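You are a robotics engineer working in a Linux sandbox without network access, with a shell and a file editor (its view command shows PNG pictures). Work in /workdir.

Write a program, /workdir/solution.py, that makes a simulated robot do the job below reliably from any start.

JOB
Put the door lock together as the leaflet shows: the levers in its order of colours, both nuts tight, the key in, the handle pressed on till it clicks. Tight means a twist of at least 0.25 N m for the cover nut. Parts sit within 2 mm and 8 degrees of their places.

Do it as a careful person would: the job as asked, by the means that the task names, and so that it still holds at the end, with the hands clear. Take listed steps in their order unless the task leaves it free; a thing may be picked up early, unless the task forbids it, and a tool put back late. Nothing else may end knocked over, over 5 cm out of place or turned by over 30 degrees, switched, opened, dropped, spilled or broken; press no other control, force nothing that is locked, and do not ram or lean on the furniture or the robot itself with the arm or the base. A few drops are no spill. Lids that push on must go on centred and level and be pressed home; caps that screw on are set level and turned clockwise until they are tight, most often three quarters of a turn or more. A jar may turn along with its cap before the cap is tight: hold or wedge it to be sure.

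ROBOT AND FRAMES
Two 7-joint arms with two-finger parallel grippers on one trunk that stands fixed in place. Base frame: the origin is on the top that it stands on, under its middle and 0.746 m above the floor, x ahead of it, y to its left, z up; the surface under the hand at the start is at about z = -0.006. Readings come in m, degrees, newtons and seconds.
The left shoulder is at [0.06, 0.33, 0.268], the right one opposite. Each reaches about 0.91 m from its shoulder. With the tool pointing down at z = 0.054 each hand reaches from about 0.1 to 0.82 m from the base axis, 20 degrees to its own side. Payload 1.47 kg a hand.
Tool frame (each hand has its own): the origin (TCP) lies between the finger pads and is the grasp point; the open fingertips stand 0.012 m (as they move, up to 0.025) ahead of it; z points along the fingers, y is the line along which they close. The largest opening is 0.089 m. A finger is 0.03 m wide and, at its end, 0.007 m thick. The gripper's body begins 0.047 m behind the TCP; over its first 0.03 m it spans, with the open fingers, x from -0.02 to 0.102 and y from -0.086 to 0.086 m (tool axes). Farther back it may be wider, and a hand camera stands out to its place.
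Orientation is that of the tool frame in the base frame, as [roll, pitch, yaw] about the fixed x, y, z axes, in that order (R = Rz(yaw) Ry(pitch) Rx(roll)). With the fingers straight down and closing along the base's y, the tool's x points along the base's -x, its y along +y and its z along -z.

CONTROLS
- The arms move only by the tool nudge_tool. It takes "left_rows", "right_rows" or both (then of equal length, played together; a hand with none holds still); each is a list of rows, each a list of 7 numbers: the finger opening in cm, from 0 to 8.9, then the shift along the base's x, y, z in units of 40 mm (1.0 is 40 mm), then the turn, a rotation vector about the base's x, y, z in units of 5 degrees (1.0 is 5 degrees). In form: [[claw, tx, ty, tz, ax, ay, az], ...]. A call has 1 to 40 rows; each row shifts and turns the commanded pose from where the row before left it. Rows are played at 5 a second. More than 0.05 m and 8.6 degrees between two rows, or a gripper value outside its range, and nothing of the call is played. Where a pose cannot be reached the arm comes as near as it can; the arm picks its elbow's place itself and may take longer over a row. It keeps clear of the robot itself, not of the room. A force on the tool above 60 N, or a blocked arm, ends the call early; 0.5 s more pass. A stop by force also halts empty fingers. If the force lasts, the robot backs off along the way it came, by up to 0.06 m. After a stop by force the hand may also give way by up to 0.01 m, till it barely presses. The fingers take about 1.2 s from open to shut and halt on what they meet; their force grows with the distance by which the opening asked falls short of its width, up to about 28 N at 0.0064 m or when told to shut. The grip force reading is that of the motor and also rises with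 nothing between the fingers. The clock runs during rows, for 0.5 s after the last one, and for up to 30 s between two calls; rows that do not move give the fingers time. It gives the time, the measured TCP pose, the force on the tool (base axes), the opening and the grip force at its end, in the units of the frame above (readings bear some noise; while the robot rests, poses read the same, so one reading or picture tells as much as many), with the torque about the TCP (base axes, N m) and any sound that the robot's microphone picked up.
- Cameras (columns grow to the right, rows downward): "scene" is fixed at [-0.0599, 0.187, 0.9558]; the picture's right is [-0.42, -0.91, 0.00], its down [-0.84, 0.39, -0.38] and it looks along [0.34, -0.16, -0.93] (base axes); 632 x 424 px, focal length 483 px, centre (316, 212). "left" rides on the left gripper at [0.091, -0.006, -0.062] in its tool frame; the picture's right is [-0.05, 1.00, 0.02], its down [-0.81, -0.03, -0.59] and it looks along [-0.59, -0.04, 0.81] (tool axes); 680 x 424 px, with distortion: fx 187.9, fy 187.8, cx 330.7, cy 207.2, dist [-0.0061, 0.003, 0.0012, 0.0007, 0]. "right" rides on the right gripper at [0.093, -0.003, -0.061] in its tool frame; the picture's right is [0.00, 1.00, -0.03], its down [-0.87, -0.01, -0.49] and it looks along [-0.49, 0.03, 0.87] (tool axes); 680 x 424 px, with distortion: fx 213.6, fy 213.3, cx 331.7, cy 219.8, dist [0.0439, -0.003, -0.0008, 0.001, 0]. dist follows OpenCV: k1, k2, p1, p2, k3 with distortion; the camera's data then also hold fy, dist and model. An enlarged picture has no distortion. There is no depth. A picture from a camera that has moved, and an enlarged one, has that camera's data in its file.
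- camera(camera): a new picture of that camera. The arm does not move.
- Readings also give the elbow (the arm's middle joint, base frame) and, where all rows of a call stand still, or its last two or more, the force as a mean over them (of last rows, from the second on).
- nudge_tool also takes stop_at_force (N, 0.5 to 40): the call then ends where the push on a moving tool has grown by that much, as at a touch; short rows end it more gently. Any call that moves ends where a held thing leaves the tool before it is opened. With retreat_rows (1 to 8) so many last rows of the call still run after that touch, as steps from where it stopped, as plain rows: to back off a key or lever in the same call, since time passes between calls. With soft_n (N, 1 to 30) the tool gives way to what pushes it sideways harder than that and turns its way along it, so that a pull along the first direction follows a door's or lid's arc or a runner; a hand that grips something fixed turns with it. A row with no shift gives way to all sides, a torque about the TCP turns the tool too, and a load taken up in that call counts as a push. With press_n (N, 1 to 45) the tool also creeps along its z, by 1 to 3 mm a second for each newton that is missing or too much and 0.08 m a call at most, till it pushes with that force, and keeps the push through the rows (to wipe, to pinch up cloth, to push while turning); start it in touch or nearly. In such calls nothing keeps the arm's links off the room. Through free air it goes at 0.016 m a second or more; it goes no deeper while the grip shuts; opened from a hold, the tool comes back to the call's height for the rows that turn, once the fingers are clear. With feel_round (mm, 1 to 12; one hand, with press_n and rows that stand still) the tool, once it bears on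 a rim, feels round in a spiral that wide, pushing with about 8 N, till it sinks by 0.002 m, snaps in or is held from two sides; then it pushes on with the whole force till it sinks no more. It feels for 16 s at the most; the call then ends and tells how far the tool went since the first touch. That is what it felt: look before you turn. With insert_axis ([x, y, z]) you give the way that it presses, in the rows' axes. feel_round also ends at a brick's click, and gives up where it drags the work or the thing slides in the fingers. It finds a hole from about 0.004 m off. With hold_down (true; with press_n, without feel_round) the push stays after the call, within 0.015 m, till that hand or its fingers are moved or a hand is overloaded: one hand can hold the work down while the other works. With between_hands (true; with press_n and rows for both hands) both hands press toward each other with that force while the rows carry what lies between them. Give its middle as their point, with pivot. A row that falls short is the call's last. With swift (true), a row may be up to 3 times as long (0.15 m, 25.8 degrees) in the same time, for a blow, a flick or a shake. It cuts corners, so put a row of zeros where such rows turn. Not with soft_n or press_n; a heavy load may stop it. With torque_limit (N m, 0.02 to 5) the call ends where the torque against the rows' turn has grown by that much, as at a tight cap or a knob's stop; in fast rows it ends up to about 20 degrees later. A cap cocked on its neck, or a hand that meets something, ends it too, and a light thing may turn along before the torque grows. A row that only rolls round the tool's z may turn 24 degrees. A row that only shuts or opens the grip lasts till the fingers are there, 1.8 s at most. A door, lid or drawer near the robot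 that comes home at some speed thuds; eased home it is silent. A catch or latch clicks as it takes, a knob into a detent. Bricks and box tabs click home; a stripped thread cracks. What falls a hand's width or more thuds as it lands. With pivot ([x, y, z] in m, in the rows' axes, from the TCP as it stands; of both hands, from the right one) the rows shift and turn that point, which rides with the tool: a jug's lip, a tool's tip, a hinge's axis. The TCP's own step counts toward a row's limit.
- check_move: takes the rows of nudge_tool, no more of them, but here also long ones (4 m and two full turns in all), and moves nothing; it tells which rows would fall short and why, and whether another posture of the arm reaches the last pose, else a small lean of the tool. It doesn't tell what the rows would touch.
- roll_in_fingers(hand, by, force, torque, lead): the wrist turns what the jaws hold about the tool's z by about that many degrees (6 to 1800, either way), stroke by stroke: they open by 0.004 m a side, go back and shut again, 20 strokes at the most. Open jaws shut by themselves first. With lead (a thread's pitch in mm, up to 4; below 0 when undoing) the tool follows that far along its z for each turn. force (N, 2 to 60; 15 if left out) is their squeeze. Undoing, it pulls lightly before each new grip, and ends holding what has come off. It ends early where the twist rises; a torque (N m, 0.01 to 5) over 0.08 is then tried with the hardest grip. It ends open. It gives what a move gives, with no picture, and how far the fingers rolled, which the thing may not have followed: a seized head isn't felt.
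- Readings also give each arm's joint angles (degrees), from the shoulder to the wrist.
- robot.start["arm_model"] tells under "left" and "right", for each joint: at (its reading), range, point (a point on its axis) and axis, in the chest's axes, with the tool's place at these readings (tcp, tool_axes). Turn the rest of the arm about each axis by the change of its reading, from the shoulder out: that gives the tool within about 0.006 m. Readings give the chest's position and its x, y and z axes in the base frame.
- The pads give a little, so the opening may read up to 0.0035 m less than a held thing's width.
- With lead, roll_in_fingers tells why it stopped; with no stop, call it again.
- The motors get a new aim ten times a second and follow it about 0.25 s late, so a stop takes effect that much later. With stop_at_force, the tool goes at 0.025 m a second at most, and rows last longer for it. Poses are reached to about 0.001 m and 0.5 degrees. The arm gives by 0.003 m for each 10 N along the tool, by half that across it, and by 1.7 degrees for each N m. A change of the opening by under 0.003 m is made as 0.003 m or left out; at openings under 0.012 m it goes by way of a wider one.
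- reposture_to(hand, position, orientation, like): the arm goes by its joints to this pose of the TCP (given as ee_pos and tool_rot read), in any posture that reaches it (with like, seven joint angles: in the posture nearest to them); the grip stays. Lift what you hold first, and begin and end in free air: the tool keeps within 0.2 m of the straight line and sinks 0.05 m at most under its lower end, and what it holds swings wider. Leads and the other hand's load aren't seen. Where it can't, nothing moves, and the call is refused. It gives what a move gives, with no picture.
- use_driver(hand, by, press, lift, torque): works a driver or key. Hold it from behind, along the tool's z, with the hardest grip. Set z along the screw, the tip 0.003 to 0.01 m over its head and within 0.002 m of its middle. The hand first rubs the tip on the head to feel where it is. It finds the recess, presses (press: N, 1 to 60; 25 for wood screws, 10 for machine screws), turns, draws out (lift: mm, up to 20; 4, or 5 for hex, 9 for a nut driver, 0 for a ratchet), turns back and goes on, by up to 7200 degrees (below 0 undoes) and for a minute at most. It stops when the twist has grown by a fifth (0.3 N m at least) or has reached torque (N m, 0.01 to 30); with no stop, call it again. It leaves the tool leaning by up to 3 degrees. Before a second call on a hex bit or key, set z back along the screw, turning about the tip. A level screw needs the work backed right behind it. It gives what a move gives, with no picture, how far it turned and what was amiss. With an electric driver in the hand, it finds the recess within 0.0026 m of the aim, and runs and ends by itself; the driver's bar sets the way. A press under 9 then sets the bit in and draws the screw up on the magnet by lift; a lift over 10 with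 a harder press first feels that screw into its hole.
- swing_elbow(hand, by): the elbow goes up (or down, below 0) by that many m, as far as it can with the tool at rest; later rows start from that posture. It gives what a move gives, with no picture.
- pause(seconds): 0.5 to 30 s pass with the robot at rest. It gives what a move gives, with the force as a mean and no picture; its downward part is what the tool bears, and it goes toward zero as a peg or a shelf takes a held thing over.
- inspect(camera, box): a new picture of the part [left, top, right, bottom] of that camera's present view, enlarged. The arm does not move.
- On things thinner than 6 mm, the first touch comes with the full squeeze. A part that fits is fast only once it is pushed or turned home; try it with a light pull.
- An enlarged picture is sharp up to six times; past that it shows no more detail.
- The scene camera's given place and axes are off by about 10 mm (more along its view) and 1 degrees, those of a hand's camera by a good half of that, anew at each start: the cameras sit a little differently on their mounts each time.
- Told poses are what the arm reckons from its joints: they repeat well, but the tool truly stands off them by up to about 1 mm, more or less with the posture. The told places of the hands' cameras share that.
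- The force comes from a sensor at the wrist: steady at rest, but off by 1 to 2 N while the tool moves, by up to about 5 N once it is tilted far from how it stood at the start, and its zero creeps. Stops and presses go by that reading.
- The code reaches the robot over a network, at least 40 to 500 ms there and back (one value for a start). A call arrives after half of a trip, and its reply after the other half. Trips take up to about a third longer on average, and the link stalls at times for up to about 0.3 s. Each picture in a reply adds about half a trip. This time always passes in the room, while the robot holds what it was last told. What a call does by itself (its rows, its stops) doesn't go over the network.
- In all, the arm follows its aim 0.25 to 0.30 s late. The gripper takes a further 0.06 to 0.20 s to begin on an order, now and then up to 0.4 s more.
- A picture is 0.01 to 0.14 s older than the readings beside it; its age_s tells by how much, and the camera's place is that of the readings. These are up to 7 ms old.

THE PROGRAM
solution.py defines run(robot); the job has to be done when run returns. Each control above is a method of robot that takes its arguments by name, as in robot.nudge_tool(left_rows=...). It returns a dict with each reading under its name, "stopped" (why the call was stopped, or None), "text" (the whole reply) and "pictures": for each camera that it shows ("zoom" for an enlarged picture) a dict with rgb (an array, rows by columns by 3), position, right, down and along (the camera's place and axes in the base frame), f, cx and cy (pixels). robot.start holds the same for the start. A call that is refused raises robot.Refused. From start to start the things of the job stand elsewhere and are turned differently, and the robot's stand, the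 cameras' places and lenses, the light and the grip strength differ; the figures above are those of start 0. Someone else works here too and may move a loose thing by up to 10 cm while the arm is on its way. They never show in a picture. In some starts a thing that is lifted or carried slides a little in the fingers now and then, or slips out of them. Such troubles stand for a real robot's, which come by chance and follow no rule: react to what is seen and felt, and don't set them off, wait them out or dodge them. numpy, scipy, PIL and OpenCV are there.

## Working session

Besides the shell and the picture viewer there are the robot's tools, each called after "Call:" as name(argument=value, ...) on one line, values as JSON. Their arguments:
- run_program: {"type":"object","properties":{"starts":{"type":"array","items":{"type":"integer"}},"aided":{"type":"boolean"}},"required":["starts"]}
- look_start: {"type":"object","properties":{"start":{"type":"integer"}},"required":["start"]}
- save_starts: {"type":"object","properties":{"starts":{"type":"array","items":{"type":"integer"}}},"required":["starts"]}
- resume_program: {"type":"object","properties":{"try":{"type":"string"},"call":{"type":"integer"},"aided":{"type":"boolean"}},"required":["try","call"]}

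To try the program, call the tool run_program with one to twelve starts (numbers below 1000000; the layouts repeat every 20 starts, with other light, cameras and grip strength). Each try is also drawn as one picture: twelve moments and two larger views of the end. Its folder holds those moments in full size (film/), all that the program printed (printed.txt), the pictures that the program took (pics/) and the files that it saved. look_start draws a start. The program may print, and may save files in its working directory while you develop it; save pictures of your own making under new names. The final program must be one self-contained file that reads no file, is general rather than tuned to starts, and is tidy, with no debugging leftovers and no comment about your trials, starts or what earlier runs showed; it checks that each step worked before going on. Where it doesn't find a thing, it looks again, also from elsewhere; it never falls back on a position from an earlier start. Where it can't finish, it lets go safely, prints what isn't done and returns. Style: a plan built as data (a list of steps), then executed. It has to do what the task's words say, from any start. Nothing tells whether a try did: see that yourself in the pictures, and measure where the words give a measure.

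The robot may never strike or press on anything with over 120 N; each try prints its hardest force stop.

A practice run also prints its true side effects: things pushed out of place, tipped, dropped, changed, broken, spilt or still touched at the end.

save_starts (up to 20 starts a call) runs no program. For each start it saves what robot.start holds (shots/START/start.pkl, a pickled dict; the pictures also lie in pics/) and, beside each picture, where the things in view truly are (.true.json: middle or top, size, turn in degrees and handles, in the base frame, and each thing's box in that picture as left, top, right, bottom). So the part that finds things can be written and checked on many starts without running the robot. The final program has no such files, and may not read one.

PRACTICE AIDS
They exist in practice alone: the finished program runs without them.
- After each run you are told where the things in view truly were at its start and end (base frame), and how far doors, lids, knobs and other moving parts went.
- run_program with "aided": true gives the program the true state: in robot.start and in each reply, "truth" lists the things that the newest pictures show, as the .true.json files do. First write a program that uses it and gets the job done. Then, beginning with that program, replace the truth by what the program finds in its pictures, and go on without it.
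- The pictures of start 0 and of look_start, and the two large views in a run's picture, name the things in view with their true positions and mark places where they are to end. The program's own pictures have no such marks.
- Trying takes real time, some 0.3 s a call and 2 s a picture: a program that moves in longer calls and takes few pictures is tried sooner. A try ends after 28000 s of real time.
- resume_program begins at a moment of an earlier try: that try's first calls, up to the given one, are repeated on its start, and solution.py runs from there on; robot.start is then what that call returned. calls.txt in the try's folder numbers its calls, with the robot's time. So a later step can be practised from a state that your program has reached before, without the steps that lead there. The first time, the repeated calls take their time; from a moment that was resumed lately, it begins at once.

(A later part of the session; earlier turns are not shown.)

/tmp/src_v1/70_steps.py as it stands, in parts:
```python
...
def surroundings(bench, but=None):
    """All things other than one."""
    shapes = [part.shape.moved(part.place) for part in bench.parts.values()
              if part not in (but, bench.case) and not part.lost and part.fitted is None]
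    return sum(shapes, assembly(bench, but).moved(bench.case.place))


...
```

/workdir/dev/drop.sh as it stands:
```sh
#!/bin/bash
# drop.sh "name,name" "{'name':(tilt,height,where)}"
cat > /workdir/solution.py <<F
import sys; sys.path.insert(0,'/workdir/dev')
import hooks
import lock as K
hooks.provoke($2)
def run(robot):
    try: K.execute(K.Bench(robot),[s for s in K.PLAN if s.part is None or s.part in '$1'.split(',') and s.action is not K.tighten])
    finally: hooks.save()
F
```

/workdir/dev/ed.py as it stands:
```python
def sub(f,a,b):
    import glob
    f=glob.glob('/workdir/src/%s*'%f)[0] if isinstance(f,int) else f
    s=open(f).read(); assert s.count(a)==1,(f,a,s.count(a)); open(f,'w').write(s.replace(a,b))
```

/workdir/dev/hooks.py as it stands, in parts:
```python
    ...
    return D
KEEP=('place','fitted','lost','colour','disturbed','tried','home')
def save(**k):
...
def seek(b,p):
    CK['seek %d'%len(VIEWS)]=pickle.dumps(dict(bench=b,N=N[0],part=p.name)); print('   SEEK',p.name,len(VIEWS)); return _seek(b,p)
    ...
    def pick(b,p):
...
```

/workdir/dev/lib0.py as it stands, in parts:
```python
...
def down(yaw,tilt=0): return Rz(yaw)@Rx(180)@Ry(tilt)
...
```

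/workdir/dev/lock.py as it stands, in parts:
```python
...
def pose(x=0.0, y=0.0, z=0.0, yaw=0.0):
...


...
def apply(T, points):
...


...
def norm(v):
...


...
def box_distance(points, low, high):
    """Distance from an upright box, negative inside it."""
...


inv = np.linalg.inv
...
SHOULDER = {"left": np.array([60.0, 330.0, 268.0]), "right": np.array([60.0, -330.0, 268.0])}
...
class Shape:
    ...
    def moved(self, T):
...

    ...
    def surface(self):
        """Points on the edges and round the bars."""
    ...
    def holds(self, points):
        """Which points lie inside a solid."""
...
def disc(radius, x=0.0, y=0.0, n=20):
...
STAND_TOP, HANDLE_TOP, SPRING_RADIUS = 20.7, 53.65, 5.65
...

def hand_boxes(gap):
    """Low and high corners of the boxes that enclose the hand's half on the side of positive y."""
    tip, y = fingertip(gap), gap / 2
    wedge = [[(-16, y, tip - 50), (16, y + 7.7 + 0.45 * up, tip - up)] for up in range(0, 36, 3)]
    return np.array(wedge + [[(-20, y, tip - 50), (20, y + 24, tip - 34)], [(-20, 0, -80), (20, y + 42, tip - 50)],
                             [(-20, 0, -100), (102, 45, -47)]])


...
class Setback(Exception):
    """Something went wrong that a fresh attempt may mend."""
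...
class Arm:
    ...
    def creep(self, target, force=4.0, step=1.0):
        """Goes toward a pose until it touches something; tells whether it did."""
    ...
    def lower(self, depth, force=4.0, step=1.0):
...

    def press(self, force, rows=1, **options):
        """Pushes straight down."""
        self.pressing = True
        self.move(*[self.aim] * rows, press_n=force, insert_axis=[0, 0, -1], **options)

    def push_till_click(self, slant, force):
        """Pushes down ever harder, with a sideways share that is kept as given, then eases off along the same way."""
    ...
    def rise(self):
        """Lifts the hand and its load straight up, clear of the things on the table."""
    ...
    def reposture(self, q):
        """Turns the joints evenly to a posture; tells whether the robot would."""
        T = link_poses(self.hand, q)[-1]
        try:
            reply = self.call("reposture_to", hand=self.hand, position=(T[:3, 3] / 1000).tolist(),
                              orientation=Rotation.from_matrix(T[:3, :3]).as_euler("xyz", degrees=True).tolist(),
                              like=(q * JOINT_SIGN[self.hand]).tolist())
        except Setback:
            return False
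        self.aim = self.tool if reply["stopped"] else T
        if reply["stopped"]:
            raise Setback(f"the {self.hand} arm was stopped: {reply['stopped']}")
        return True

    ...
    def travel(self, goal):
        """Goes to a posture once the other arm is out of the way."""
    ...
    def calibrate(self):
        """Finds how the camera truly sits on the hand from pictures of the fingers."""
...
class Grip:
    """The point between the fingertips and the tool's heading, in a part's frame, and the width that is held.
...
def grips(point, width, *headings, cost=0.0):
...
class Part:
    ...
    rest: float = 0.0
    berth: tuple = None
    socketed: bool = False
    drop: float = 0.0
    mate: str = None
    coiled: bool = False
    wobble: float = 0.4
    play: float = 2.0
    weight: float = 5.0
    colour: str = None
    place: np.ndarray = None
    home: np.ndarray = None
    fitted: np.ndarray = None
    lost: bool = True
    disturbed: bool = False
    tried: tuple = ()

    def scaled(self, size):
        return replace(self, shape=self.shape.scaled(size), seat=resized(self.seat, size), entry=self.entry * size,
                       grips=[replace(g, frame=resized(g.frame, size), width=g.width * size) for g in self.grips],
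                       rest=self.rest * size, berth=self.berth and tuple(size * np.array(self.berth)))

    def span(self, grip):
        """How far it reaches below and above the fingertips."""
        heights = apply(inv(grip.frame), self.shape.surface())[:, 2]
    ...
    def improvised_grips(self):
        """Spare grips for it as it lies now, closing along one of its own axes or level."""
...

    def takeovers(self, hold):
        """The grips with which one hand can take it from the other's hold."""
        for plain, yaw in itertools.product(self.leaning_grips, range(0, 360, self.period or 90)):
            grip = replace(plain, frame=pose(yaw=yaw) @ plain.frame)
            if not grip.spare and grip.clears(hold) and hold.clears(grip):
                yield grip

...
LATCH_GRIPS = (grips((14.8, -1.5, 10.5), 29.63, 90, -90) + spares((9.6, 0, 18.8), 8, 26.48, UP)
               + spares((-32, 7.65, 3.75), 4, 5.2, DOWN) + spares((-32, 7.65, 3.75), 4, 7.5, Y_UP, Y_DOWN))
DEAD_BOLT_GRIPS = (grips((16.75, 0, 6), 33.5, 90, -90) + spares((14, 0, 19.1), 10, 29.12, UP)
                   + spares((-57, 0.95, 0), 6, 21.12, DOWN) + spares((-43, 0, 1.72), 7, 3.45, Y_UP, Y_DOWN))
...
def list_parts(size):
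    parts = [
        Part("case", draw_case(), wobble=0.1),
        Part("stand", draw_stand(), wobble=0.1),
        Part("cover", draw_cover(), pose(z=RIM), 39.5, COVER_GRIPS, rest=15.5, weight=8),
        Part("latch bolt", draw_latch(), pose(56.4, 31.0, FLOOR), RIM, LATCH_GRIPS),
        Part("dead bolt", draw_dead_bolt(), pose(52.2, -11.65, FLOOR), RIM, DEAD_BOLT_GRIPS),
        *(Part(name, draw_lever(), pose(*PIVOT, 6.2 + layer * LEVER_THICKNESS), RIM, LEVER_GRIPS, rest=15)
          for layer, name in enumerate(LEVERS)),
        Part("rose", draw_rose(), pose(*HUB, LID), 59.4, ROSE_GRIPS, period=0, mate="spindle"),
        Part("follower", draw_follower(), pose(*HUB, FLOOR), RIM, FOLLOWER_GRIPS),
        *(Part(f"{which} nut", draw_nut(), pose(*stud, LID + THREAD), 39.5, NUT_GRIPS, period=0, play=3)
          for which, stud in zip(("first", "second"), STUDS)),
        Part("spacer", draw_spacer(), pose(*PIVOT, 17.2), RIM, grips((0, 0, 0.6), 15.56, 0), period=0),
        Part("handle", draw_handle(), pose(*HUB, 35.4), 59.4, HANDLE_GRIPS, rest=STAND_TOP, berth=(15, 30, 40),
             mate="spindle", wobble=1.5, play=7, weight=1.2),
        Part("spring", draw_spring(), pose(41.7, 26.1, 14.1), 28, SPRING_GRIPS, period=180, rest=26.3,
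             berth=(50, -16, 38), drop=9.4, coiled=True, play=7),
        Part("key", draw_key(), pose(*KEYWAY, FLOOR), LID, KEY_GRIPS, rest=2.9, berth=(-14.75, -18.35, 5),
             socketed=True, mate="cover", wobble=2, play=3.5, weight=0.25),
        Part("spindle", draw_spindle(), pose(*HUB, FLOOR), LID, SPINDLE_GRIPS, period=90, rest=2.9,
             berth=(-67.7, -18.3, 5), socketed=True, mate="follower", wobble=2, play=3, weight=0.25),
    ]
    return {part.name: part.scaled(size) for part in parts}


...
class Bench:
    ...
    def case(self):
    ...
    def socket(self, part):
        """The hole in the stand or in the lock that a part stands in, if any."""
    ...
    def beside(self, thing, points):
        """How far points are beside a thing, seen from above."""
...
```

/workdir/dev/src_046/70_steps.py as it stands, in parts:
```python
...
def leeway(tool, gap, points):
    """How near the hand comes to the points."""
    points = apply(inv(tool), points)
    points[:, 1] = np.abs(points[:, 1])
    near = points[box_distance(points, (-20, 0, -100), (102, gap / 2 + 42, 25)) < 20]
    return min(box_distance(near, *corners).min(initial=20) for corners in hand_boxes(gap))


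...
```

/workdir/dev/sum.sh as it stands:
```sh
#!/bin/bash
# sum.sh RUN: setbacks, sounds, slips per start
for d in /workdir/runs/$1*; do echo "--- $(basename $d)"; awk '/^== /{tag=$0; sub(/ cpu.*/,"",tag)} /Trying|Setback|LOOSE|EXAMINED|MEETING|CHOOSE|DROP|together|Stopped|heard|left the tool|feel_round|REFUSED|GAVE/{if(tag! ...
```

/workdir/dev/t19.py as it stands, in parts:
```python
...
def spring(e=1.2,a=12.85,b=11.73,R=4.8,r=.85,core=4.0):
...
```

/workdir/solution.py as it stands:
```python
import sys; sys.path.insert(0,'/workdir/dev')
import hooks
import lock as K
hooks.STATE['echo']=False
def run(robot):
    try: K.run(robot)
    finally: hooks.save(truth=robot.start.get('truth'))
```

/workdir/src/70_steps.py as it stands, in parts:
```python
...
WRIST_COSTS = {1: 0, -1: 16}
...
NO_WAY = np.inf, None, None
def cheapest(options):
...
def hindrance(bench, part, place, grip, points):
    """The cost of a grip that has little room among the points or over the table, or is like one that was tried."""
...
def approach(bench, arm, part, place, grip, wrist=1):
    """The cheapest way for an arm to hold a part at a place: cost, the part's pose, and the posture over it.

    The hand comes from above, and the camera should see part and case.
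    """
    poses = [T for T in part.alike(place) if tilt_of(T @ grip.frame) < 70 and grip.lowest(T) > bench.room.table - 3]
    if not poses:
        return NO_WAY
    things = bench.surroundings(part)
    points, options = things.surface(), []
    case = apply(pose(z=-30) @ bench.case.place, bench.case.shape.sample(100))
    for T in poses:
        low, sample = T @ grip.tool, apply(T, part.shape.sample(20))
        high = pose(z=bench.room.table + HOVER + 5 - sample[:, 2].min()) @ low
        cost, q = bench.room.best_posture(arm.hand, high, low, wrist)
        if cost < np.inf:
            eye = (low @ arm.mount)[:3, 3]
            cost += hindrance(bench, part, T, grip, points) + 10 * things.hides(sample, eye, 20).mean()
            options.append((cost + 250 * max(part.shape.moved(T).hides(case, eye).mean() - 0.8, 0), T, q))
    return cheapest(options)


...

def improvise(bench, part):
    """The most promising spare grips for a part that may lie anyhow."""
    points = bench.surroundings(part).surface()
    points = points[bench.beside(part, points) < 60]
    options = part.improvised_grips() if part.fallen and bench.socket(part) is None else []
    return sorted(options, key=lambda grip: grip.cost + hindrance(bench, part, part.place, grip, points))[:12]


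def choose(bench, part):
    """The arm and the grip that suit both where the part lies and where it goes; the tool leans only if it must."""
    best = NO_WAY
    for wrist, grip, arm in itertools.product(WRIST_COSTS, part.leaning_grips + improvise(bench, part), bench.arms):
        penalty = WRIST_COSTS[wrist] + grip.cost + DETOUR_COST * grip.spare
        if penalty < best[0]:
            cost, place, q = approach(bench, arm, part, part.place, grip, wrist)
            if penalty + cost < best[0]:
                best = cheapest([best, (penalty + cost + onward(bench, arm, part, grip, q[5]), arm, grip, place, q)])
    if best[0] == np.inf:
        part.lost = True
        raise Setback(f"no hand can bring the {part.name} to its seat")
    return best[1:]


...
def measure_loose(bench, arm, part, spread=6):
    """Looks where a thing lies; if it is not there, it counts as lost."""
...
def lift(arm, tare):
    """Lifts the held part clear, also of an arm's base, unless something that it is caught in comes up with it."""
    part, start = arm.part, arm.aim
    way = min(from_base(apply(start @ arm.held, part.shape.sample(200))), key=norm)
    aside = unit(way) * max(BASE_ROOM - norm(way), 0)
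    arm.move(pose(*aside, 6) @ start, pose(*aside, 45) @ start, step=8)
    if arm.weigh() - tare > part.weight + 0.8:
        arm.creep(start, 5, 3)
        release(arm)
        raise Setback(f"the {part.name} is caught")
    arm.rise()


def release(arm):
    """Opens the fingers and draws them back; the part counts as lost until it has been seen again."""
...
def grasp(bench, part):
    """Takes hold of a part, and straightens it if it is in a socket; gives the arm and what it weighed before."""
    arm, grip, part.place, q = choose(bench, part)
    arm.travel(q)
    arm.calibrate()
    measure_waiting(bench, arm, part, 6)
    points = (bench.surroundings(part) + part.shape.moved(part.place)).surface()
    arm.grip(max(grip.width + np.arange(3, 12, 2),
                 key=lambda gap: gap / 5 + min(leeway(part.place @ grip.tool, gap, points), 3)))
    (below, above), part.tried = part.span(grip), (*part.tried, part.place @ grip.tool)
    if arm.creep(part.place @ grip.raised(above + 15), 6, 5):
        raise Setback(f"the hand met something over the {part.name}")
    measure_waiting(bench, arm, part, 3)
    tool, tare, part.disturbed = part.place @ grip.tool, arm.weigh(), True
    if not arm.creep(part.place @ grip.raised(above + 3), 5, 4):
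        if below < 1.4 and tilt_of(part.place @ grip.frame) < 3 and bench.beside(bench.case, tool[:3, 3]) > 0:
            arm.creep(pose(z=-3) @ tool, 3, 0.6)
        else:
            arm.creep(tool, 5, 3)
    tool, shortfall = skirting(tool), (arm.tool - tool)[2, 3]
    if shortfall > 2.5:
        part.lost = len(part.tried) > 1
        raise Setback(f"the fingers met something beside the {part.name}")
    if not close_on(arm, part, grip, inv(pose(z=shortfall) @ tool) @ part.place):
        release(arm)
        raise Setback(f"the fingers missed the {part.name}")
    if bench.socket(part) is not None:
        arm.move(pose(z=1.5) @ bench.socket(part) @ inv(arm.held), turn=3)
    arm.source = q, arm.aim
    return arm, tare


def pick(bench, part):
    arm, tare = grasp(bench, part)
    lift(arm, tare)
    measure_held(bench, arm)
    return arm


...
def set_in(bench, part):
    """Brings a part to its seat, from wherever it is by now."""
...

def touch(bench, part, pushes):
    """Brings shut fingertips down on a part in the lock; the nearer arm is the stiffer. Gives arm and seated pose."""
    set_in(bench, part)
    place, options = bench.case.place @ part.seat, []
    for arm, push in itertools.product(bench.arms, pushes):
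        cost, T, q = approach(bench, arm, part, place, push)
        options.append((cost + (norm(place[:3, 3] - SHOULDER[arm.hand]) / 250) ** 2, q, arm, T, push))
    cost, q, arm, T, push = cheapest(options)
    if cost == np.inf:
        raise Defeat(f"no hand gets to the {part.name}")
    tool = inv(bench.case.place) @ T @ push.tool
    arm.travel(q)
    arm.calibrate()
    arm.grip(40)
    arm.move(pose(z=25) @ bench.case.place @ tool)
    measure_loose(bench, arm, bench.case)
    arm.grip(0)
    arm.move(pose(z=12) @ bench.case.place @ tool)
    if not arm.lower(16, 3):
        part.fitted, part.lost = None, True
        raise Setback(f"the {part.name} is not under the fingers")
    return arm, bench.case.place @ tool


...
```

```bash
cd /workdir/dev && export OMP_NUM_THREADS=1 && python3 - <<'E'
from ed import sub
sub(35,'''def hand_boxes(gap):''','''@functools.lru_cache(1000)
def hand_boxes(gap):''')
sub(35,'''    return min(box_distance(near, *corners).min(initial=20) for corners in hand_boxes(gap))''','''    return box_distance(near[:, None], *hand_boxes(gap).swapaxes(0, 1)).min(initial=20)''')
sub(55,'''    def press(self, force, rows=1, **options):
        """Pushes straight down."""
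        self.pressing = True
        self.move(*[self.aim] * rows, press_n=force, insert_axis=[0, 0, -1], **options)
''','''    def press(self, force, rows=1, *targets, **options):
        """Pushes straight down for some rows, and on the way through any further poses."""
        self.pressing = True
        self.move(*[self.aim] * rows, *targets, press_n=force, insert_axis=[0, 0, -1], **options)
''')
sub(60,'''    def takeovers(self, hold):''','''    def improvised_pushes(self):
        """Where shut fingertips can come down on it as it lies now."""
        points = apply(self.place, self.shape.surface())
        for shift, yaw in itertools.product([(0, 0), *disc(8, n=8), *disc(16, n=12)], range(0, 360, 15)):
            frame = pose(*points.mean(0)[:2] + shift, 0, yaw)
            heights = points[box_distance(apply(inv(frame), points)[:, :2], (-12, -6), (12, 6)) < 0, 2]
            if len(heights) > 20:
                yield Grip(inv(self.place) @ frame @ pose(z=heights.max()), 0, cost=norm(shift) / 4)

    def takeovers(self, hold):''')
sub(60,"    weight: float = 5.0\n","    weight: float = 1.2\n")
sub(60,"    disturbed: bool = False\n","    disturbed: bool = False\n    hemmed_in: bool = False\n")
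sub(60,"RIM, LATCH_GRIPS),","RIM, LATCH_GRIPS, weight=4),")
sub(60,"RIM, DEAD_BOLT_GRIPS),","RIM, DEAD_BOLT_GRIPS, weight=5),")
sub(60,"play=7, weight=1.2),","play=7, weight=1.4),")
sub(70,'''def improvise(bench, part):
    """The most promising spare grips for a part that may lie anyhow."""
    points = bench.surroundings(part).surface()
    points = points[bench.beside(part, points) < 60]
    options = part.improvised_grips() if part.fallen and bench.socket(part) is None else []
    return sorted(options, key=lambda grip: grip.cost + hindrance(bench, part, part.place, grip, points))[:12]
''','''def shortlist(bench, part, options):
    """The most promising of many grips."""
    points = bench.surroundings(part).surface()
    points = points[bench.beside(part, points) < 60]
    return sorted(options, key=lambda grip: grip.cost + hindrance(bench, part, part.place, grip, points))[:16]
''')
sub(70,'''    best = NO_WAY
    for wrist, grip, arm in itertools.product(WRIST_COSTS, part.leaning_grips + improvise(bench, part), bench.arms):''','''    best = NO_WAY
    improvised = shortlist(bench, part, part.improvised_grips()) if part.fallen and bench.socket(part) is None else []
    for wrist, grip, arm in itertools.product(WRIST_COSTS, part.leaning_grips + improvised, bench.arms):''')
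sub(70,'''    points = (bench.surroundings(part) + part.shape.moved(part.place)).surface()
    arm.grip(''','''    things = bench.surroundings(part)
    hemmed_in = part.fallen and leeway(part.place @ grip.tool, grip.width + 5, things.surface()) < 1
    points = (things + part.shape.moved(part.place)).surface()
    arm.grip(''')
sub(70,'''        part.lost = len(part.tried) > 1
        raise''','''        part.lost = len(part.tried) > 1
        part.hemmed_in = bench.case.lost = hemmed_in
        raise''')
sub(70,'''        release(arm)
        raise Setback(f"the fingers missed the {part.name}")
    if bench.socket''','''        release(arm)
        part.hemmed_in = bench.case.lost = hemmed_in
        raise Setback(f"the fingers missed the {part.name}")
    if bench.socket''')
sub(70,'''def pick(bench, part):
''','''def pick(bench, part):
    if part.hemmed_in:
        drag(bench, part)
''')
s=open('../src/70_steps.py').read()
a=s.index('def touch(bench'); 
head=s[:a].rstrip()+'\n'
open('../src/70_steps.py','w').write(head)
open('../src/71_fingertips.py','w').write('''# ---------------------------------------------------------------- working with shut fingertips

def touch(bench, part, pushes):
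    """Brings shut fingertips down on a part; the nearer arm is the stiffer. Gives the arm and the pose aimed at."""
    anchor, place = (part, part.place) if part.fitted is None else (bench.case, bench.case.place @ part.seat)
    options = []
    for arm, push in itertools.product(bench.arms, pushes):
        cost, T, q = approach(bench, arm, part, place, push)
        options.append((cost + push.cost + (norm(place[:3, 3] - SHOULDER[arm.hand]) / 250) ** 2, q, arm, T, push))
    cost, q, arm, T, push = cheapest(options)
    if cost == np.inf:
        raise Setback(f"no hand gets to the {part.name}")
    tool = inv(anchor.place) @ T @ push.tool
    arm.travel(q)
    arm.calibrate()
    arm.grip(40)
    arm.move(pose(z=40) @ anchor.place @ tool)
    measure_loose(bench, arm, anchor)
    arm.grip(0)
    if arm.creep(pose(z=14) @ anchor.place @ tool, 6, 5) or not arm.lower(18, 3):
        part.fitted, part.lost = None, True
        raise Setback(f"the {part.name} is not under the fingers")
    return arm, anchor.place @ tool


def slides(part, things, tool):
    """The level moves that a part and the shut fingers on it can make without running into things."""
    def free(move):
        return things.holds(apply(move, lifted)).mean() < 0.01 and leeway(move @ tool, 0, points) > least

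    middle, points = pose(*apply(part.place, part.shape.middle)), things.surface()
    lifted, least = apply(pose(z=1.5) @ part.place, part.shape.surface()), min(leeway(tool, 0, points) - 0.5, 0)
    for way, turn in itertools.product(disc(1, n=12), (0, -1.5, 1.5)):
        moves = (middle @ pose(*way * length, 0, turn * length) @ inv(middle) for length in range(4, 41, 4))
        yield from itertools.takewhile(free, moves)


def drag(bench, part):
    """Draws a part that is hemmed in to where there is more room to grip it."""
    def promise(move):
        room = max((leeway(move @ there, gap, points) for there, gap in options), default=0)
        return min(room, 3) - norm((move @ tool - tool)[:3, 3]) / 40

    part.hemmed_in = False
    arm, tool = touch(bench, part, shortlist(bench, part, part.improvised_pushes()))
    things, improvised = bench.surroundings(part), sorted(part.improvised_grips(), key=lambda grip: grip.cost)
    options = [(part.place @ grip.tool, grip.width + 5) for grip in improvised[:300:2]]
    points = things.surface()[::2]
    points = points[bench.beside(part, points) < 90]
    move = max(slides(part, things, tool), key=promise, default=pose())
    part.lost = bench.case.lost = True
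    arm.press(5, 4, move @ arm.aim, step=2, turn=3)
    arm.rise()
    bench.seek(bench.case)
    bench.seek(part)


def tuck_in(bench, spring):
    """Pushes the spring down into its pocket, where the fingers that brought it have no room."""
    set_in(bench, spring)
    arm, home = touch(bench, spring, grips((0, 0, SPRING_RADIUS * bench.size), 0, 90))
    for force in (6, 12):
        if arm.tool[2, 3] > home[2, 3] + 0.8:
            arm.press(force, 8)
    seated = arm.tool[2, 3] < home[2, 3] + 2
    arm.rise()
    spring.fitted, spring.lost = spring.seat if seated else None, not seated
    if not seated:
        raise Setback("the spring does not go down")


def press_home(bench, handle):
    """Presses the handle down till it clicks, from the top of its bend toward its socket so that it does not jam."""
    for slant in (0.22, 0.14, 0.3):
        set_in(bench, handle)
        if not any(arm.clicked for arm in bench.arms):
            arm, _ = touch(bench, handle, grips((1.5, 0, HANDLE_TOP * bench.size), 0, 0, 180))
            arm.push_till_click(slant * bench.case.place[:3, 0], 50)
            arm.rise()
    if not any(arm.clicked for arm in bench.arms):
        raise Setback("the handle does not click")
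''')
E
sed -i "s/'disturbed','tried','home')/'disturbed','tried','home','hemmed_in')/" hooks.py ld.py
../build.sh; grep -n "\.press(" ../src/*.py; grep -h -A14 "== tuck_in\|== press_home" ../runs/056*/log.txt | grep "stop_at_force': 3\|nudge.*g0" | cut -c1-130 | head -30; timeout 500 python3 tp.py 20 22 27 33 35
```

```text
../src/70_steps.py:310:            arm.press(5, feel_round=3)
../src/71_fingertips.py:52:    arm.press(5, 4, move @ arm.aim, step=2, turn=3)
../src/71_fingertips.py:64:            arm.press(force, 8)
../src/75_nuts.py:54:    arm.press(25, 8, hold_down=True)
   #146 t272 r nudge [ 365.8 -321.2   68.7] g0.0 F [-0.1  0.1 -0.2]  
   #147 t273 r nudge [ 366.6 -320.2   55.9] g0.0 F [-0.2  0.   0.1]  
   #148 t277 r nudge [ 366.3 -320.5   43.5] g0.0 F [-0.4 -0.2 -0.2] {'stop_at_force': 3} stopped in row 16 (right hand) TOUCH
   #149 t279 r nudge [ 365.7 -321.   126. ] g0.0 F [-0.2 -0.2 -0.2]  
   #136 t244 l nudge [287.7  27.7  69. ] g0.0 F [-0.6  0.1  0.2]  
   #137 t245 l nudge [287.5  26.5  56.1] g0.0 F [-0.4 -0.2  0.2]  
   #138 t249 l nudge [287.7  27.4  42.7] g0.0 F [-0.7  0.4  0.4] {'stop_at_force': 3} stopped in row 17 (left hand) TOUCH
   #139 t252 l nudge [287.4  27.5 124.7] g0.0 F [-0.9  0.   0. ]  
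   #883 t1464 l nudge [272.2 121.5 138.8] g0.0 F [-0.3 -0.6 -0.3]  
   #884 t1464 l nudge [272.5 121.6 126.1] g0.0 F [-0.2 -0.7  0.1]  
   #885 t1468 l nudge [273.3 121.4 114.8] g0.0 F [-0.4 -0.2  1.1] {'stop_at_force': 3} stopped in row 15 (left hand) TOUCH
   #886 t1469 l nudge [272.9 121.3 114.3] g0.0 F [-0.6 -0.1  3.7] {'stop_at_force': 15} 
   #887 t1470 l nudge [273.2 120.  114.3] g0.0 F [-0.3  0.7  6.7] {'stop_at_force': 15} 
   #888 t1471 l nudge [273.7 119.8 114.1] g0.0 F [-0.5  1.4 10.2] {'stop_at_force': 15} 
   #889 t1472 l nudge [273.8 119.  113.4] g0.0 F [-1.8  2.3 14.6] {'stop_at_force': 15} heard: snap
   #890 t1474 l nudge [272.5 121.6 125.3] g0.0 F [-0.3 -0.9 -0.1]  
   #141 t242 l nudge [373.8  63.7  61.1] g0.0 F [ 0.4  0.3 -0.3]  
   #142 t243 l nudge [374.2  63.6  48.4] g0.0 F [-0.3  0.5  0.1]  
   #143 t247 l nudge [374.3  63.   36. ] g0.0 F [0.2 0.4 0.2] {'stop_at_force': 3} stopped in row 17 (left hand) TOUCH
   #144 t249 l nudge [373.7  63.4 117.2] g0.0 F [ 0.5  0.2 -0.1]  
   #199 t384 r nudge [ 280.4 -376.8   67.8] g0.0 F [0.8 0.1 0.4]  
   #200 t385 r nudge [ 279.8 -377.9   55.2] g0.0 F [0.7 0.1 0.2]  
   #201 t388 r nudge [ 280.6 -378.1   43.6] g0.0 F [1.1 0.2 0.5] {'stop_at_force': 3} stopped in row 16 (right hand) TOUCH
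   #202 t391 r nudge [ 280.3 -377.8  123.3] g0.0 F [ 1.1 -0.1 -0.7]  
   #170 t315 l nudge [ 259.  -322.    66.1] g0.0 F [0.4 0.2 0.1]  
   #171 t316 l nudge [ 259.3 -322.7   53.7] g0.0 F [0.3 0.  0.3]  
   #172 t320 l nudge [ 259.2 -323.    41.2] g0.0 F [0.3 0.1 0.7] {'stop_at_force': 3} stopped in row 17 (left hand) TOUCH
   #173 t322 l nudge [ 258.4 -322.6  122.4] g0.0 F [-0.3 -0.1 -0.1]  
   #908 t1445 r nudge [ 231.2 -239.9  138. ] g0.0 F [-0.3  0.2  0.2]  
   #909 t1446 r nudge [ 230.1 -239.6  124.9] g0.0 F [-0.4  0.4  0.4]  
20 27s 49 moves firr:r0+13(l20) spar:rL28 5+2(l20) covr:lL28 3+1(l20) sect:lL-45 7+1(l20)
22 36s 41 moves firr:rL-20 2+7(l13) four:rL-20 3+5(l20) spar:r2+13(l18) keyy:r4+15(l20)
27 36s 60 moves firr:rL-20 3+11(l20) secr:r5+14(l1) thir:r4+14(l20) four:r2+15(l20) covr:r3+15(l20) sect:lL-20 0+3(l20) keyy:rL15 7+7(l20)
33 19s 50 moves folr:lL28 4+2(l20)
35 26s 47 moves folrDETOUR:lL30 10+42(l20) sprg:lL-20 9+3(l0) firr:r0+13(l18)
```

```bash
cd /workdir && dev/drop.sh "latch bolt,follower,spring,dead bolt,first lever,second lever,third lever,fourth lever,spacer" "{'follower':[(10,80,(-20,-20,30))],'spring':[(0,70,(0,-25,0))],'first lever':[(0,60,(10,-8,60)),(0,70,(10,-32,0))],'fourth lever':[(0,70,(5,12,10))],'spacer':[(0,60,(-35,-25,0))]}" && cat solution.py
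```

```text
import sys; sys.path.insert(0,'/workdir/dev')
import hooks
import lock as K
hooks.provoke({'follower':[(10,80,(-20,-20,30))],'spring':[(0,70,(0,-25,0))],'first lever':[(0,60,(10,-8,60)),(0,70,(10,-32,0))],'fourth lever':[(0,70,(5,12,10))],'spacer':[(0,60,(-35,-25,0))]})
def run(robot):
    try: K.execute(K.Bench(robot),[s for s in K.PLAN if s.part is None or s.part in 'latch bolt,follower,spring,dead bolt,first lever,second lever,third lever,fourth lever,spacer'.split(',') and s.action is not K.tighten])
    finally: hooks.save()
```

Call:
run_program(starts=[130,134], aided=true)

```text
start 130: the program did not end by itself; ended at 7332 s after 2277 calls; force stops 0; side effects: none; picture: runs/057_start130/film.png
truly, at the start (base frame, m): lock case middle [0.24, -0.035, 0.013], turned -115.0 degrees; red lock lever middle [0.218, 0.132, 0.008], turned -87.0 degrees; yellow lock lever middle [0.38, 0.123, 0.008], turned 96.0 degrees; green lock lever middle [0.271, 0.13, 0.008], turned -100.0 degrees; blue lock lever middle [0.328, 0.125, 0.008], turned -83.0 degrees; latch bolt middle [0.365, -0.104, 0.003], turned -107.0 degrees; dead bolt middle [0.452, 0.02, 0.003], turned -92.0 degrees; brass follower middle [0.121, 0.197, 0.005], turned -110.0 degrees; nylon spacer middle [0.285, 0.232, -0.004], turned -68.0 degrees; handle rose middle [0.392, 0.245, -0.003], turned -135.0 degrees; lock cover middle [0.255, -0.243, 0.016], turned 85.0 degrees; square spindle middle [0.348, -0.231, 0.025], turned 71.0 degrees; door key middle [0.343, -0.285, 0.034], turned -96.0 degrees; coil spring middle [0.333, -0.366, 0.02], turned 76.0 degrees; cover nut middle [0.401, 0.306, 0.003], turned 80.0 degrees; cover nut middle [0.452,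 0.13, 0.003], turned 99.0 degrees
truly, at the end (base frame, m): lock case middle [0.248, -0.031, 0.013], turned -117.0 degrees; red lock lever middle [0.231, -0.038, 0.001], turned -118.0 degrees; yellow lock lever middle [0.231, -0.038, 0.004], turned -118.0 degrees; green lock lever middle [0.231, -0.037, 0.007], turned -119.0 degrees; blue lock lever middle [0.245, -0.052, 0.004], turned -120.0 degrees; latch bolt middle [0.27, -0.057, 0.006], turned -117.0 degrees; dead bolt middle [0.222, -0.055, 0.006], turned -117.0 degrees; brass follower middle [0.285, 0.007, 0.008], turned -117.0 degrees; nylon spacer middle [0.285, 0.232, -0.004], turned -68.0 degrees; handle rose middle [0.392, 0.245, -0.003], turned -135.0 degrees; lock cover middle [0.255, -0.243, 0.016], turned 85.0 degrees; square spindle middle [0.348, -0.231, 0.025], turned 71.0 degrees; door key middle [0.343, -0.285, 0.034], turned -96.0 degrees; coil spring middle [0.254, -0.081, 0.007], turned 63.0 degrees; cover nut middle [0.401, 0.306, 0.003], turned 80.0 degrees; cover nut middle [0.452, 0.13, 0.003], turned 99.0 degrees

start 134: the program ran to its end; ended at 2538 s after 992 calls; force stops 0; side effects: none; picture: runs/057_start134/film.png
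truly, at the start (base frame, m): lock case middle [0.275, -0.082, 0.01], turned -64.0 degrees; red lock lever middle [0.317, 0.125, 0.008], turned -76.0 degrees; yellow lock lever middle [0.214, 0.09, 0.008], turned -70.0 degrees; green lock lever middle [0.372, 0.143, 0.008], turned -71.0 degrees; blue lock lever middle [0.266, 0.107, 0.008], turned -71.0 degrees; latch bolt middle [0.393, -0.078, 0.0], turned -96.0 degrees; dead bolt middle [0.463, -0.03, 0.001], turned -91.0 degrees; brass follower middle [0.378, 0.033, 0.003], turned 27.0 degrees; nylon spacer middle [0.364, 0.222, -0.006], turned -113.0 degrees; handle rose middle [0.294, 0.262, -0.005], turned -53.0 degrees; lock cover middle [0.234, -0.36, 0.014], turned -111.0 degrees; square spindle middle [0.363, -0.226, 0.022], turned -150.0 degrees; door key middle [0.378, -0.277, 0.031], turned -74.0 degrees; coil spring middle [0.396, -0.336, 0.017], turned 102.0 degrees; cover nut middle [0.535, 0.147, 0.0], turned 119.0 degrees; cover nut middle [0.113, 0.157, 0.0], turned 109.0 degrees
truly, at the end (base frame, m): lock case middle [0.289, -0.073, 0.01], turned -61.0 degrees; red lock lever middle [0.255, -0.105, 0.005], turned -61.0 degrees; yellow lock lever middle [0.215, 0.09, 0.008], turned -70.0 degrees; green lock lever middle [0.372, 0.143, 0.008], turned -71.0 degrees; blue lock lever middle [0.267, 0.107, 0.008], turned -71.0 degrees; latch bolt middle [0.322, -0.068, 0.003], turned -61.0 degrees; dead bolt middle [0.295, -0.107, 0.003], turned -61.0 degrees; brass follower middle [0.278, -0.022, 0.006], turned 121.0 degrees; nylon spacer middle [0.364, 0.222, -0.006], turned -113.0 degrees; handle rose middle [0.294, 0.262, -0.005], turned -53.0 degrees; lock cover middle [0.234, -0.36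, 0.014], turned -111.0 degrees; square spindle middle [0.363, -0.226, 0.022], turned -150.0 degrees; door key middle [0.378, -0.277, 0.031], turned -74.0 degrees; coil spring middle [0.333, -0.096, 0.005], turned -61.0 degrees; cover nut middle [0.535, 0.147, 0.0], turned 119.0 degrees; cover nut middle [0.113, 0.157, 0.0], turned 109.0 degrees
```

```bash
cd /workdir && tail -5 runs/057_start130/printed.txt; tail -3 runs/057_start130/calls.txt | cut -c1-300; ls runs/057_start130; dev/sum.sh 057_start130 150 | grep -v "REFUSED" | sed 's/Setback: //; s/PRINT/!/; s/  */ /g' | head -110
```

```text
2268 7326.1 s nudge_tool
2269 7328.4 s nudge_tool
2270 7331.6 s reposture_to
calls.txt
ck.pkl
film
film.png
log.txt
pics
printed.txt
solution.py
views.pkl
--- 057_start130
== set_in latch bolt call 46
 #70 t148 l nudge [ 236. -113.6 33.3] g30.8 F [ 0.1 -0.5 -2.1] {'press_n': 5, 'insert_axis': [0, 0, -1], 'feel_round': 3} the left tool went sinc
== set_in follower call 76
 DROP follower (-20, -20, 30)
! practice drop.
 EXAMINED follower at [206. -63. 8.] -> 0.63 [205.9 -63.1 2.5] up [ 0.98 -0.21 -0. ] low 2.3 v50 11s
 LOOSE follower [ 78.14 -32.91 8.71 -95.15 -38.64 -84.81]
 CHOOSE left [ 1. 2. 10. -100. 54. -108.] lean 0.0 w 29.8 cost 10 SPARE room 4.1 at [206. -48. 4. 89. -63. 100.] v51 9s
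 MEETING 69.1 -1 [array([-0.58, -0.7 , -0.41]), array([-0.58, 0.7 , -0.41])] gap 42 2s
! the follower has to be gripped anew.
 EXAMINED follower at [ 366. -105. 5.] -> 0.70 [ 366.4 -104.5 5.3] up [ 0. -0. 1.] low 0.1 v64 12s
 LOOSE follower [ 57.53 129.22 -2.7 0.01 -0.09 -22.53]
 CHOOSE left [ 0. 0. 16. 0. 0. 0.] lean 0 w 18.7 cost 0 room 20.0 at [ 361. -99. -7. -0. 0. -138.] v65 2s
! the follower is not where it should be.
 EXAMINED follower at [451. -62. 5.] -> 0.74 [451.8 -62.5 3.9] up [0. 0. 1.] low -1.3 v73 9s
 LOOSE follower [-16.47 188.51 -4.12 0.12 -0.11 -19.53]
 CHOOSE right [ 0. 0. 20. -0. -0. -90.] lean 0 w 18.7 cost 0 room 0.2 at [ 446. -57. -9. -0. -0. -135.] v74 2s
== set_in spring call 203
 DROP spring (0, -25, 0)
! practice drop.
 EXAMINED spring at [249. -79. 14.] -> 0.31 [256.8 -83.9 23.8] up [-0. 0. 1.] low 26.4 v94 8s
 EXAMINED spring at [276. -46. 22.] -> 0.32 [281.5 -51.8 7.8] up [0. 0. 1.] low 10.4 v97 8s
 EXAMINED spring at [268. -60. 29.] -> 0.31 [279.2 -51.8 5.5] up [-0. -0. 1.] low 8.1 v100 8s
 EXAMINED/RUMMAGED spring at [218. -22.] -> 0.49 [218.4 -25.1 1.7] up [ 0.03 0.8 -0.6 ] low 4.0 v106 83s
 EXAMINED spring at [263. -90. -2.] -> 0.31 [264.9 -88.7 4.4] up [0. 0. 1.] low 7.1 v113 8s
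 EXAMINED/RUMMAGED spring at [348. -22.] -> 0.16 [293.9 10.6 14.5] up [ 0.12 -0.11 0.99] low 15.6 v119 85s
 EXAMINED spring at [293. 8. 14.] -> 0.29 [297.2 9.4 13.4] up [-0. 0. 1.] low 16.0 v126 8s
 EXAMINED/RUMMAGED spring at [258. 101.] -> 0.01 [293.1 8. 10.2] up [ 0.11 0.78 -0.61] low 11.5 v132 90s
 LOOSE spring [-40.85 -50.25 -5.81 98.65 -89.12 -43.21]
 CHOOSE left [ 5. -3. 2. 1. 159. 80.] lean 0.0 w 9.8 cost 13 SPARE room -2.3 at [218. -25. 2. 26. 153. 77.] v133 7s
 MEETING inf 0s
! the spring has to be gripped anew.
 EXAMINED/RUMMAGED spring at [ 365. -104.] -> 0.53 [ 365.9 -105.4 -0.9] up [ 0.02 0.93 -0.36] low 1.6 v146 90s
 LOOSE spring [-30.95 117.48 -8.16 111.34 6.43 5.78]
 CHOOSE left [ 0. -3. 2. -94. -71. -50.] lean 0.0 w 26.5 cost 11 SPARE room 20.0 at [ 366. -105. -1. 72. -100. -67.] v147 15s
 MEETING inf 0s
! the spring has to be gripped anew.
 EXAMINED/RUMMAGED spring at [121. 197.] -> 0.49 [118.9 198.2 -2.6] up [-0.02 -0.02 1. ] low -0.2 v159 86s
 EXAMINED spring at [249. -82. 21.] -> 0.32 [251.8 -85.1 -2.8] up [-0. -0. 1.] low -0.1 v166 8s
 EXAMINED spring at [279. -54. -3.] -> 0.30 [279.9 -50.6 -4.9] up [-0. -0. 1.] low -2.2 v169 8s
 EXAMINED spring at [257. -92. 29.] -> 0.32 [267.7 -86.2 8.2] up [0. 0. 1.] low 10.8 v172 8s
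 EXAMINED/RUMMAGED spring at [240. -33.] -> 0.30 [200.3 -36.5 11.2] up [ 0.95 -0.28 -0.12] low 5.6 v178 88s
 EXAMINED spring at [342. 165. 13.] -> 0.18 [352.4 162.6 -2.8] up [0. 0. 1.] low -0.2 v185 8s
 EXAMINED/RUMMAGED spring at [251. 197.] -> 0.14 [312.8 163.2 1.9] up [-0.16 0.99 0.06] low 2.7 v191 90s
 LOOSE spring [200.59 235.27 -10.36 -1.26 1.21 -5.64]
 CHOOSE left [ 0. 0. -2. 0. 0. 90.] lean 0 w 28.1 cost 0 room 20.0 at [ 119. 198. -3. -1. -2. -121.] v192 1s
== set_in first lever call 558
 DROP first lever (10, -8, 60)
! practice drop.
 EXAMINED first lever at [229. -40. 2.] -> 0.86 [229.1 -40.5 1.6] up [-0. -0. 1.] low 7.7 v221 7s
 LOOSE first lever [ 11.41 -18.51 1.32 0.03 -0.05 65.18]
 CHOOSE left [42. 0. 0. 0. 0. 0.] lean -20 w 25.5 cost 10 room -0.2 at [214. -23. 0. 0. 0. -50.] v222 5s
! the first lever has to be gripped anew.
 EXAMINED first lever at [ 365. -103. -6.] -> 0.78 [ 365.6 -102.6 -7.5] up [-0. -0. 1.] low -1.4 v232 7s
 LOOSE first lever [ -2.64 149.19 -7.4 0.12 0.05 8.41]
 CHOOSE left [42. 0. 0. 0. 0. 0.] lean 0 w 25.5 cost 0 room 9.5 at [ 372. -80. -9. 0. 0. -106.] v233 2s
 DROP first lever (10, -32, 0)
! practice drop.
 EXAMINED first lever at [208. -31. 1.] -> 0.79 [208.2 -30.3 1.4] up [ 0.15 -0.03 0.99] low 2.7 v242 7s
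 LOOSE first lever [ -2.09 -20.43 -2.42 -1.93 -8.64 -0.84]
 CHOOSE left [23. 16. 0. 2. -2. 90.] lean 0.0 w 62.1 cost 17 SPARE room -0.4 at [ 218. -10. -4. -10. -3. -115.] v243 11s
! the fingers missed the first lever.
 EXAMINED case at [243. -38. 12.] -> 0.57 [243.2 -38.1 12.7] up [ 0. -0. 1.] low -0.2 v251 6s
 EXAMINED first lever at [207. -34. 1.] -> 0.80 [207.7 -33.3 1.8] up [ 0.14 -0.03 0.99] low 3.4 v258 7s
 LOOSE first lever [ -2.74 -21.92 -1.73 -1.61 -8.06 -1.16]
 EXAMINED case at [243. -38. 13.] -> 0.56 [243.1 -38. 13.2] up [ 0. -0. 1.] low 0.5 v266 6s
 EXAMINED first lever at [209. -29. 1.] -> 0.81 [209.6 -29.1 0.9] up [ 0.12 -0.04 0.99] low 3.1 v273 7s
 CHOOSE right [23. 13. 0. 2. -2. 90.] lean 0.0 w 62.1 cost 16 SPARE room 2.6 at [ 217. -8. -3. -8. -3. -110.] v274 13s
! the fingers missed the first lever.
 EXAMINED first lever at [208. -32. 1.] -> 0.80 [208.6 -31.6 1.6] up [ 0.14 -0.03 0.99] low 3.4 v282 7s
 LOOSE first lever [ -4.48 -24.04 -2.33 -1.36 -7.94 4.49]
 CHOOSE right [23. 13. 0. 1. -1. 90.] lean 0.0 w 62.1 cost 16 SPARE room 2.0 at [ 216. -10. -3. -9. -4. -110.] v283 13s
! the fingers missed the first lever.
 EXAMINED first lever at [208. -33. 1.] -> 0.80 [208. -32.1 1.5] up [ 0.13 -0.03 0.99] low 3.3 v291 7s
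 LOOSE first lever [ -3.8 -24.31 -2.35 -1.62 -7.75 4.38]
 CHOOSE right [23. 13. 0. 2. -2. 90.] lean 0.0 w 62.1 cost 16 SPARE room 1.2 at [ 216. -11. -3. -9. -3. -110.] v292 13s
! the fingers missed the first lever.
 EXAMINED first lever at [208. -32. 1.] -> 0.74 [208.7 -32.1 0.6] up [ 0.11 -0.03 0.99] low 3.1 v300 7s
 LOOSE first lever [ -4.17 -23.76 -2.78 -1.61 -6.53 4.54]
 CHOOSE right [23. 13. 0. 2. -2. 90.] lean 0.0 w 62.1 cost 16 SPARE room 0.8 at [ 216. -11. -3. -8. -3. -110.] v301 13s
 MEETING inf 0s
! the first lever has to be gripped anew.
 EXAMINED first lever at [453. 21. -6.] -> 0.79 [454.8 21.1 -5.7] up [ 0. -0. 1.] low 0.4 v310 6s
 LOOSE first lever [-110.29 188.9 -6.23 -0.08 0.18 -157.66]
 CHOOSE right [ 42. 0. 0. 0. 0. 180.] lean 0 w 25.5 cost 0 room 20.0 at [454. -2. -7. -0. -0. 88.] v311 1s
== set_in fourth lever call 924
 DROP fourth lever (5, 12, 10)
! practice drop.
 EXAMINED fourth lever at [243. -60. 2.] -> 0.43 [242. -59. 2.8] up [ 0. -0. -1.] low 8.9 v349 9s
 EXAMINED fourth lever at [227. -45. 10.] -> 0.36 [240.5 -58.5 -4.4] up [ 0. 0. -1.] low 1.7 v352 8s
 EXAMINED fourth lever at [267. -55. 18.] -> 0.49 [242.7 -59.6 4.4] up [ 0. 0.37 -0.93] low 5.9 v355 8s
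 EXAMINED/RUMMAGED fourth lever at [252. -48.] -> 0.26 [254.2 35.6 11.7] up [ 0.23 -0.95 -0.19] low 1.9 v361 108s
 EXAMINED fourth lever at [ 248. -104. 2.] -> 0.36 [ 249.8 -105.2 1.5] up [-0. -0. -1.] low 7.6 v368 9s
 EXAMINED fourth lever at [297. -15. -6.] -> 0.33 [297.2 -14.2 17.2] up [ 0. -0. -1.] low 23.4 v371 8s
 EXAMINED fourth lever at [278. 12. 2.] -> 0.36 [287.6 9.2 11.7] up [-0. 0. -1.] low 17.8 v374 8s
 EXAMINED/RUMMAGED fourth lever at [382. -48.] -> 0.33 [308.7 -18.2 22.7] up [ 0.87 -0.42 -0.27] low 0.4 v380 106s
 EXAMINED fourth lever at [375. 151. 18.] -> 0.22 [386.2 145.3 9.1] up [ 0. 0. -1.] low 15.2 v387 8s
 EXAMINED fourth lever at [300. -28. 18.] -> 0.29 [294.6 -12.9 18.4] up [-0. -0. -1.] low 24.5 v390 8s
 EXAMINED/RUMMAGED fourth lever at [293. 76.] -> 0.31 [257.9 37.4 28.6] up [ 0.56 -0.81 -0.18] low 11.9 v396 112s
 LOOSE fourth lever [ 6.68 21.21 -2.04 158.14 -2.21 -0.19]
 CHOOSE left [ 3. -0. 3. -0. 180. 0.] lean -20 w 24.8 cost 10 SPARE room -3.8 at [ 253. -39. 6. 88. -141. -27.] v397 7s
! the fingers met something beside the fourth lever.
 EXAMINED case at [243. -39. 12.] -> 0.60 [243.3 -38.4 12.5] up [ 0. -0. 1.] low -0.4 v405 6s
 EXAMINED fourth lever at [243. -60. 2.] -> 0.41 [239.9 -58.9 -3.9] up [-0. -0. -1.] low 2.3 v412 8s
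 EXAMINED fourth lever at [226. -45. 10.] -> 0.37 [240.2 -59. -4.2] up [ 0. 0. -1.] low 2.0 v415 7s
 EXAMINED fourth lever at [290. -20. 10.] -> 0.28 [294.5 -17.1 16.7] up [-0. -0. -1.] low 22.8 v418 8s
 EXAMINED/RUMMAGED fourth lever at [243. -60.] -> 0.00 [290.9 17.8 6.4] up [-0.02 0.98 -0.18] low 0.6 v424 114s
 EXAMINED fourth lever at [266. -66. 2.] -> 0.64 [242.3 -60. 4.9] up [ 0. 0.53 -0.85] low 4.5 v431 9s
 LOOSE fourth lever [ 6.72 21.29 -1.05 148.37 -2.02 -0.49]
```

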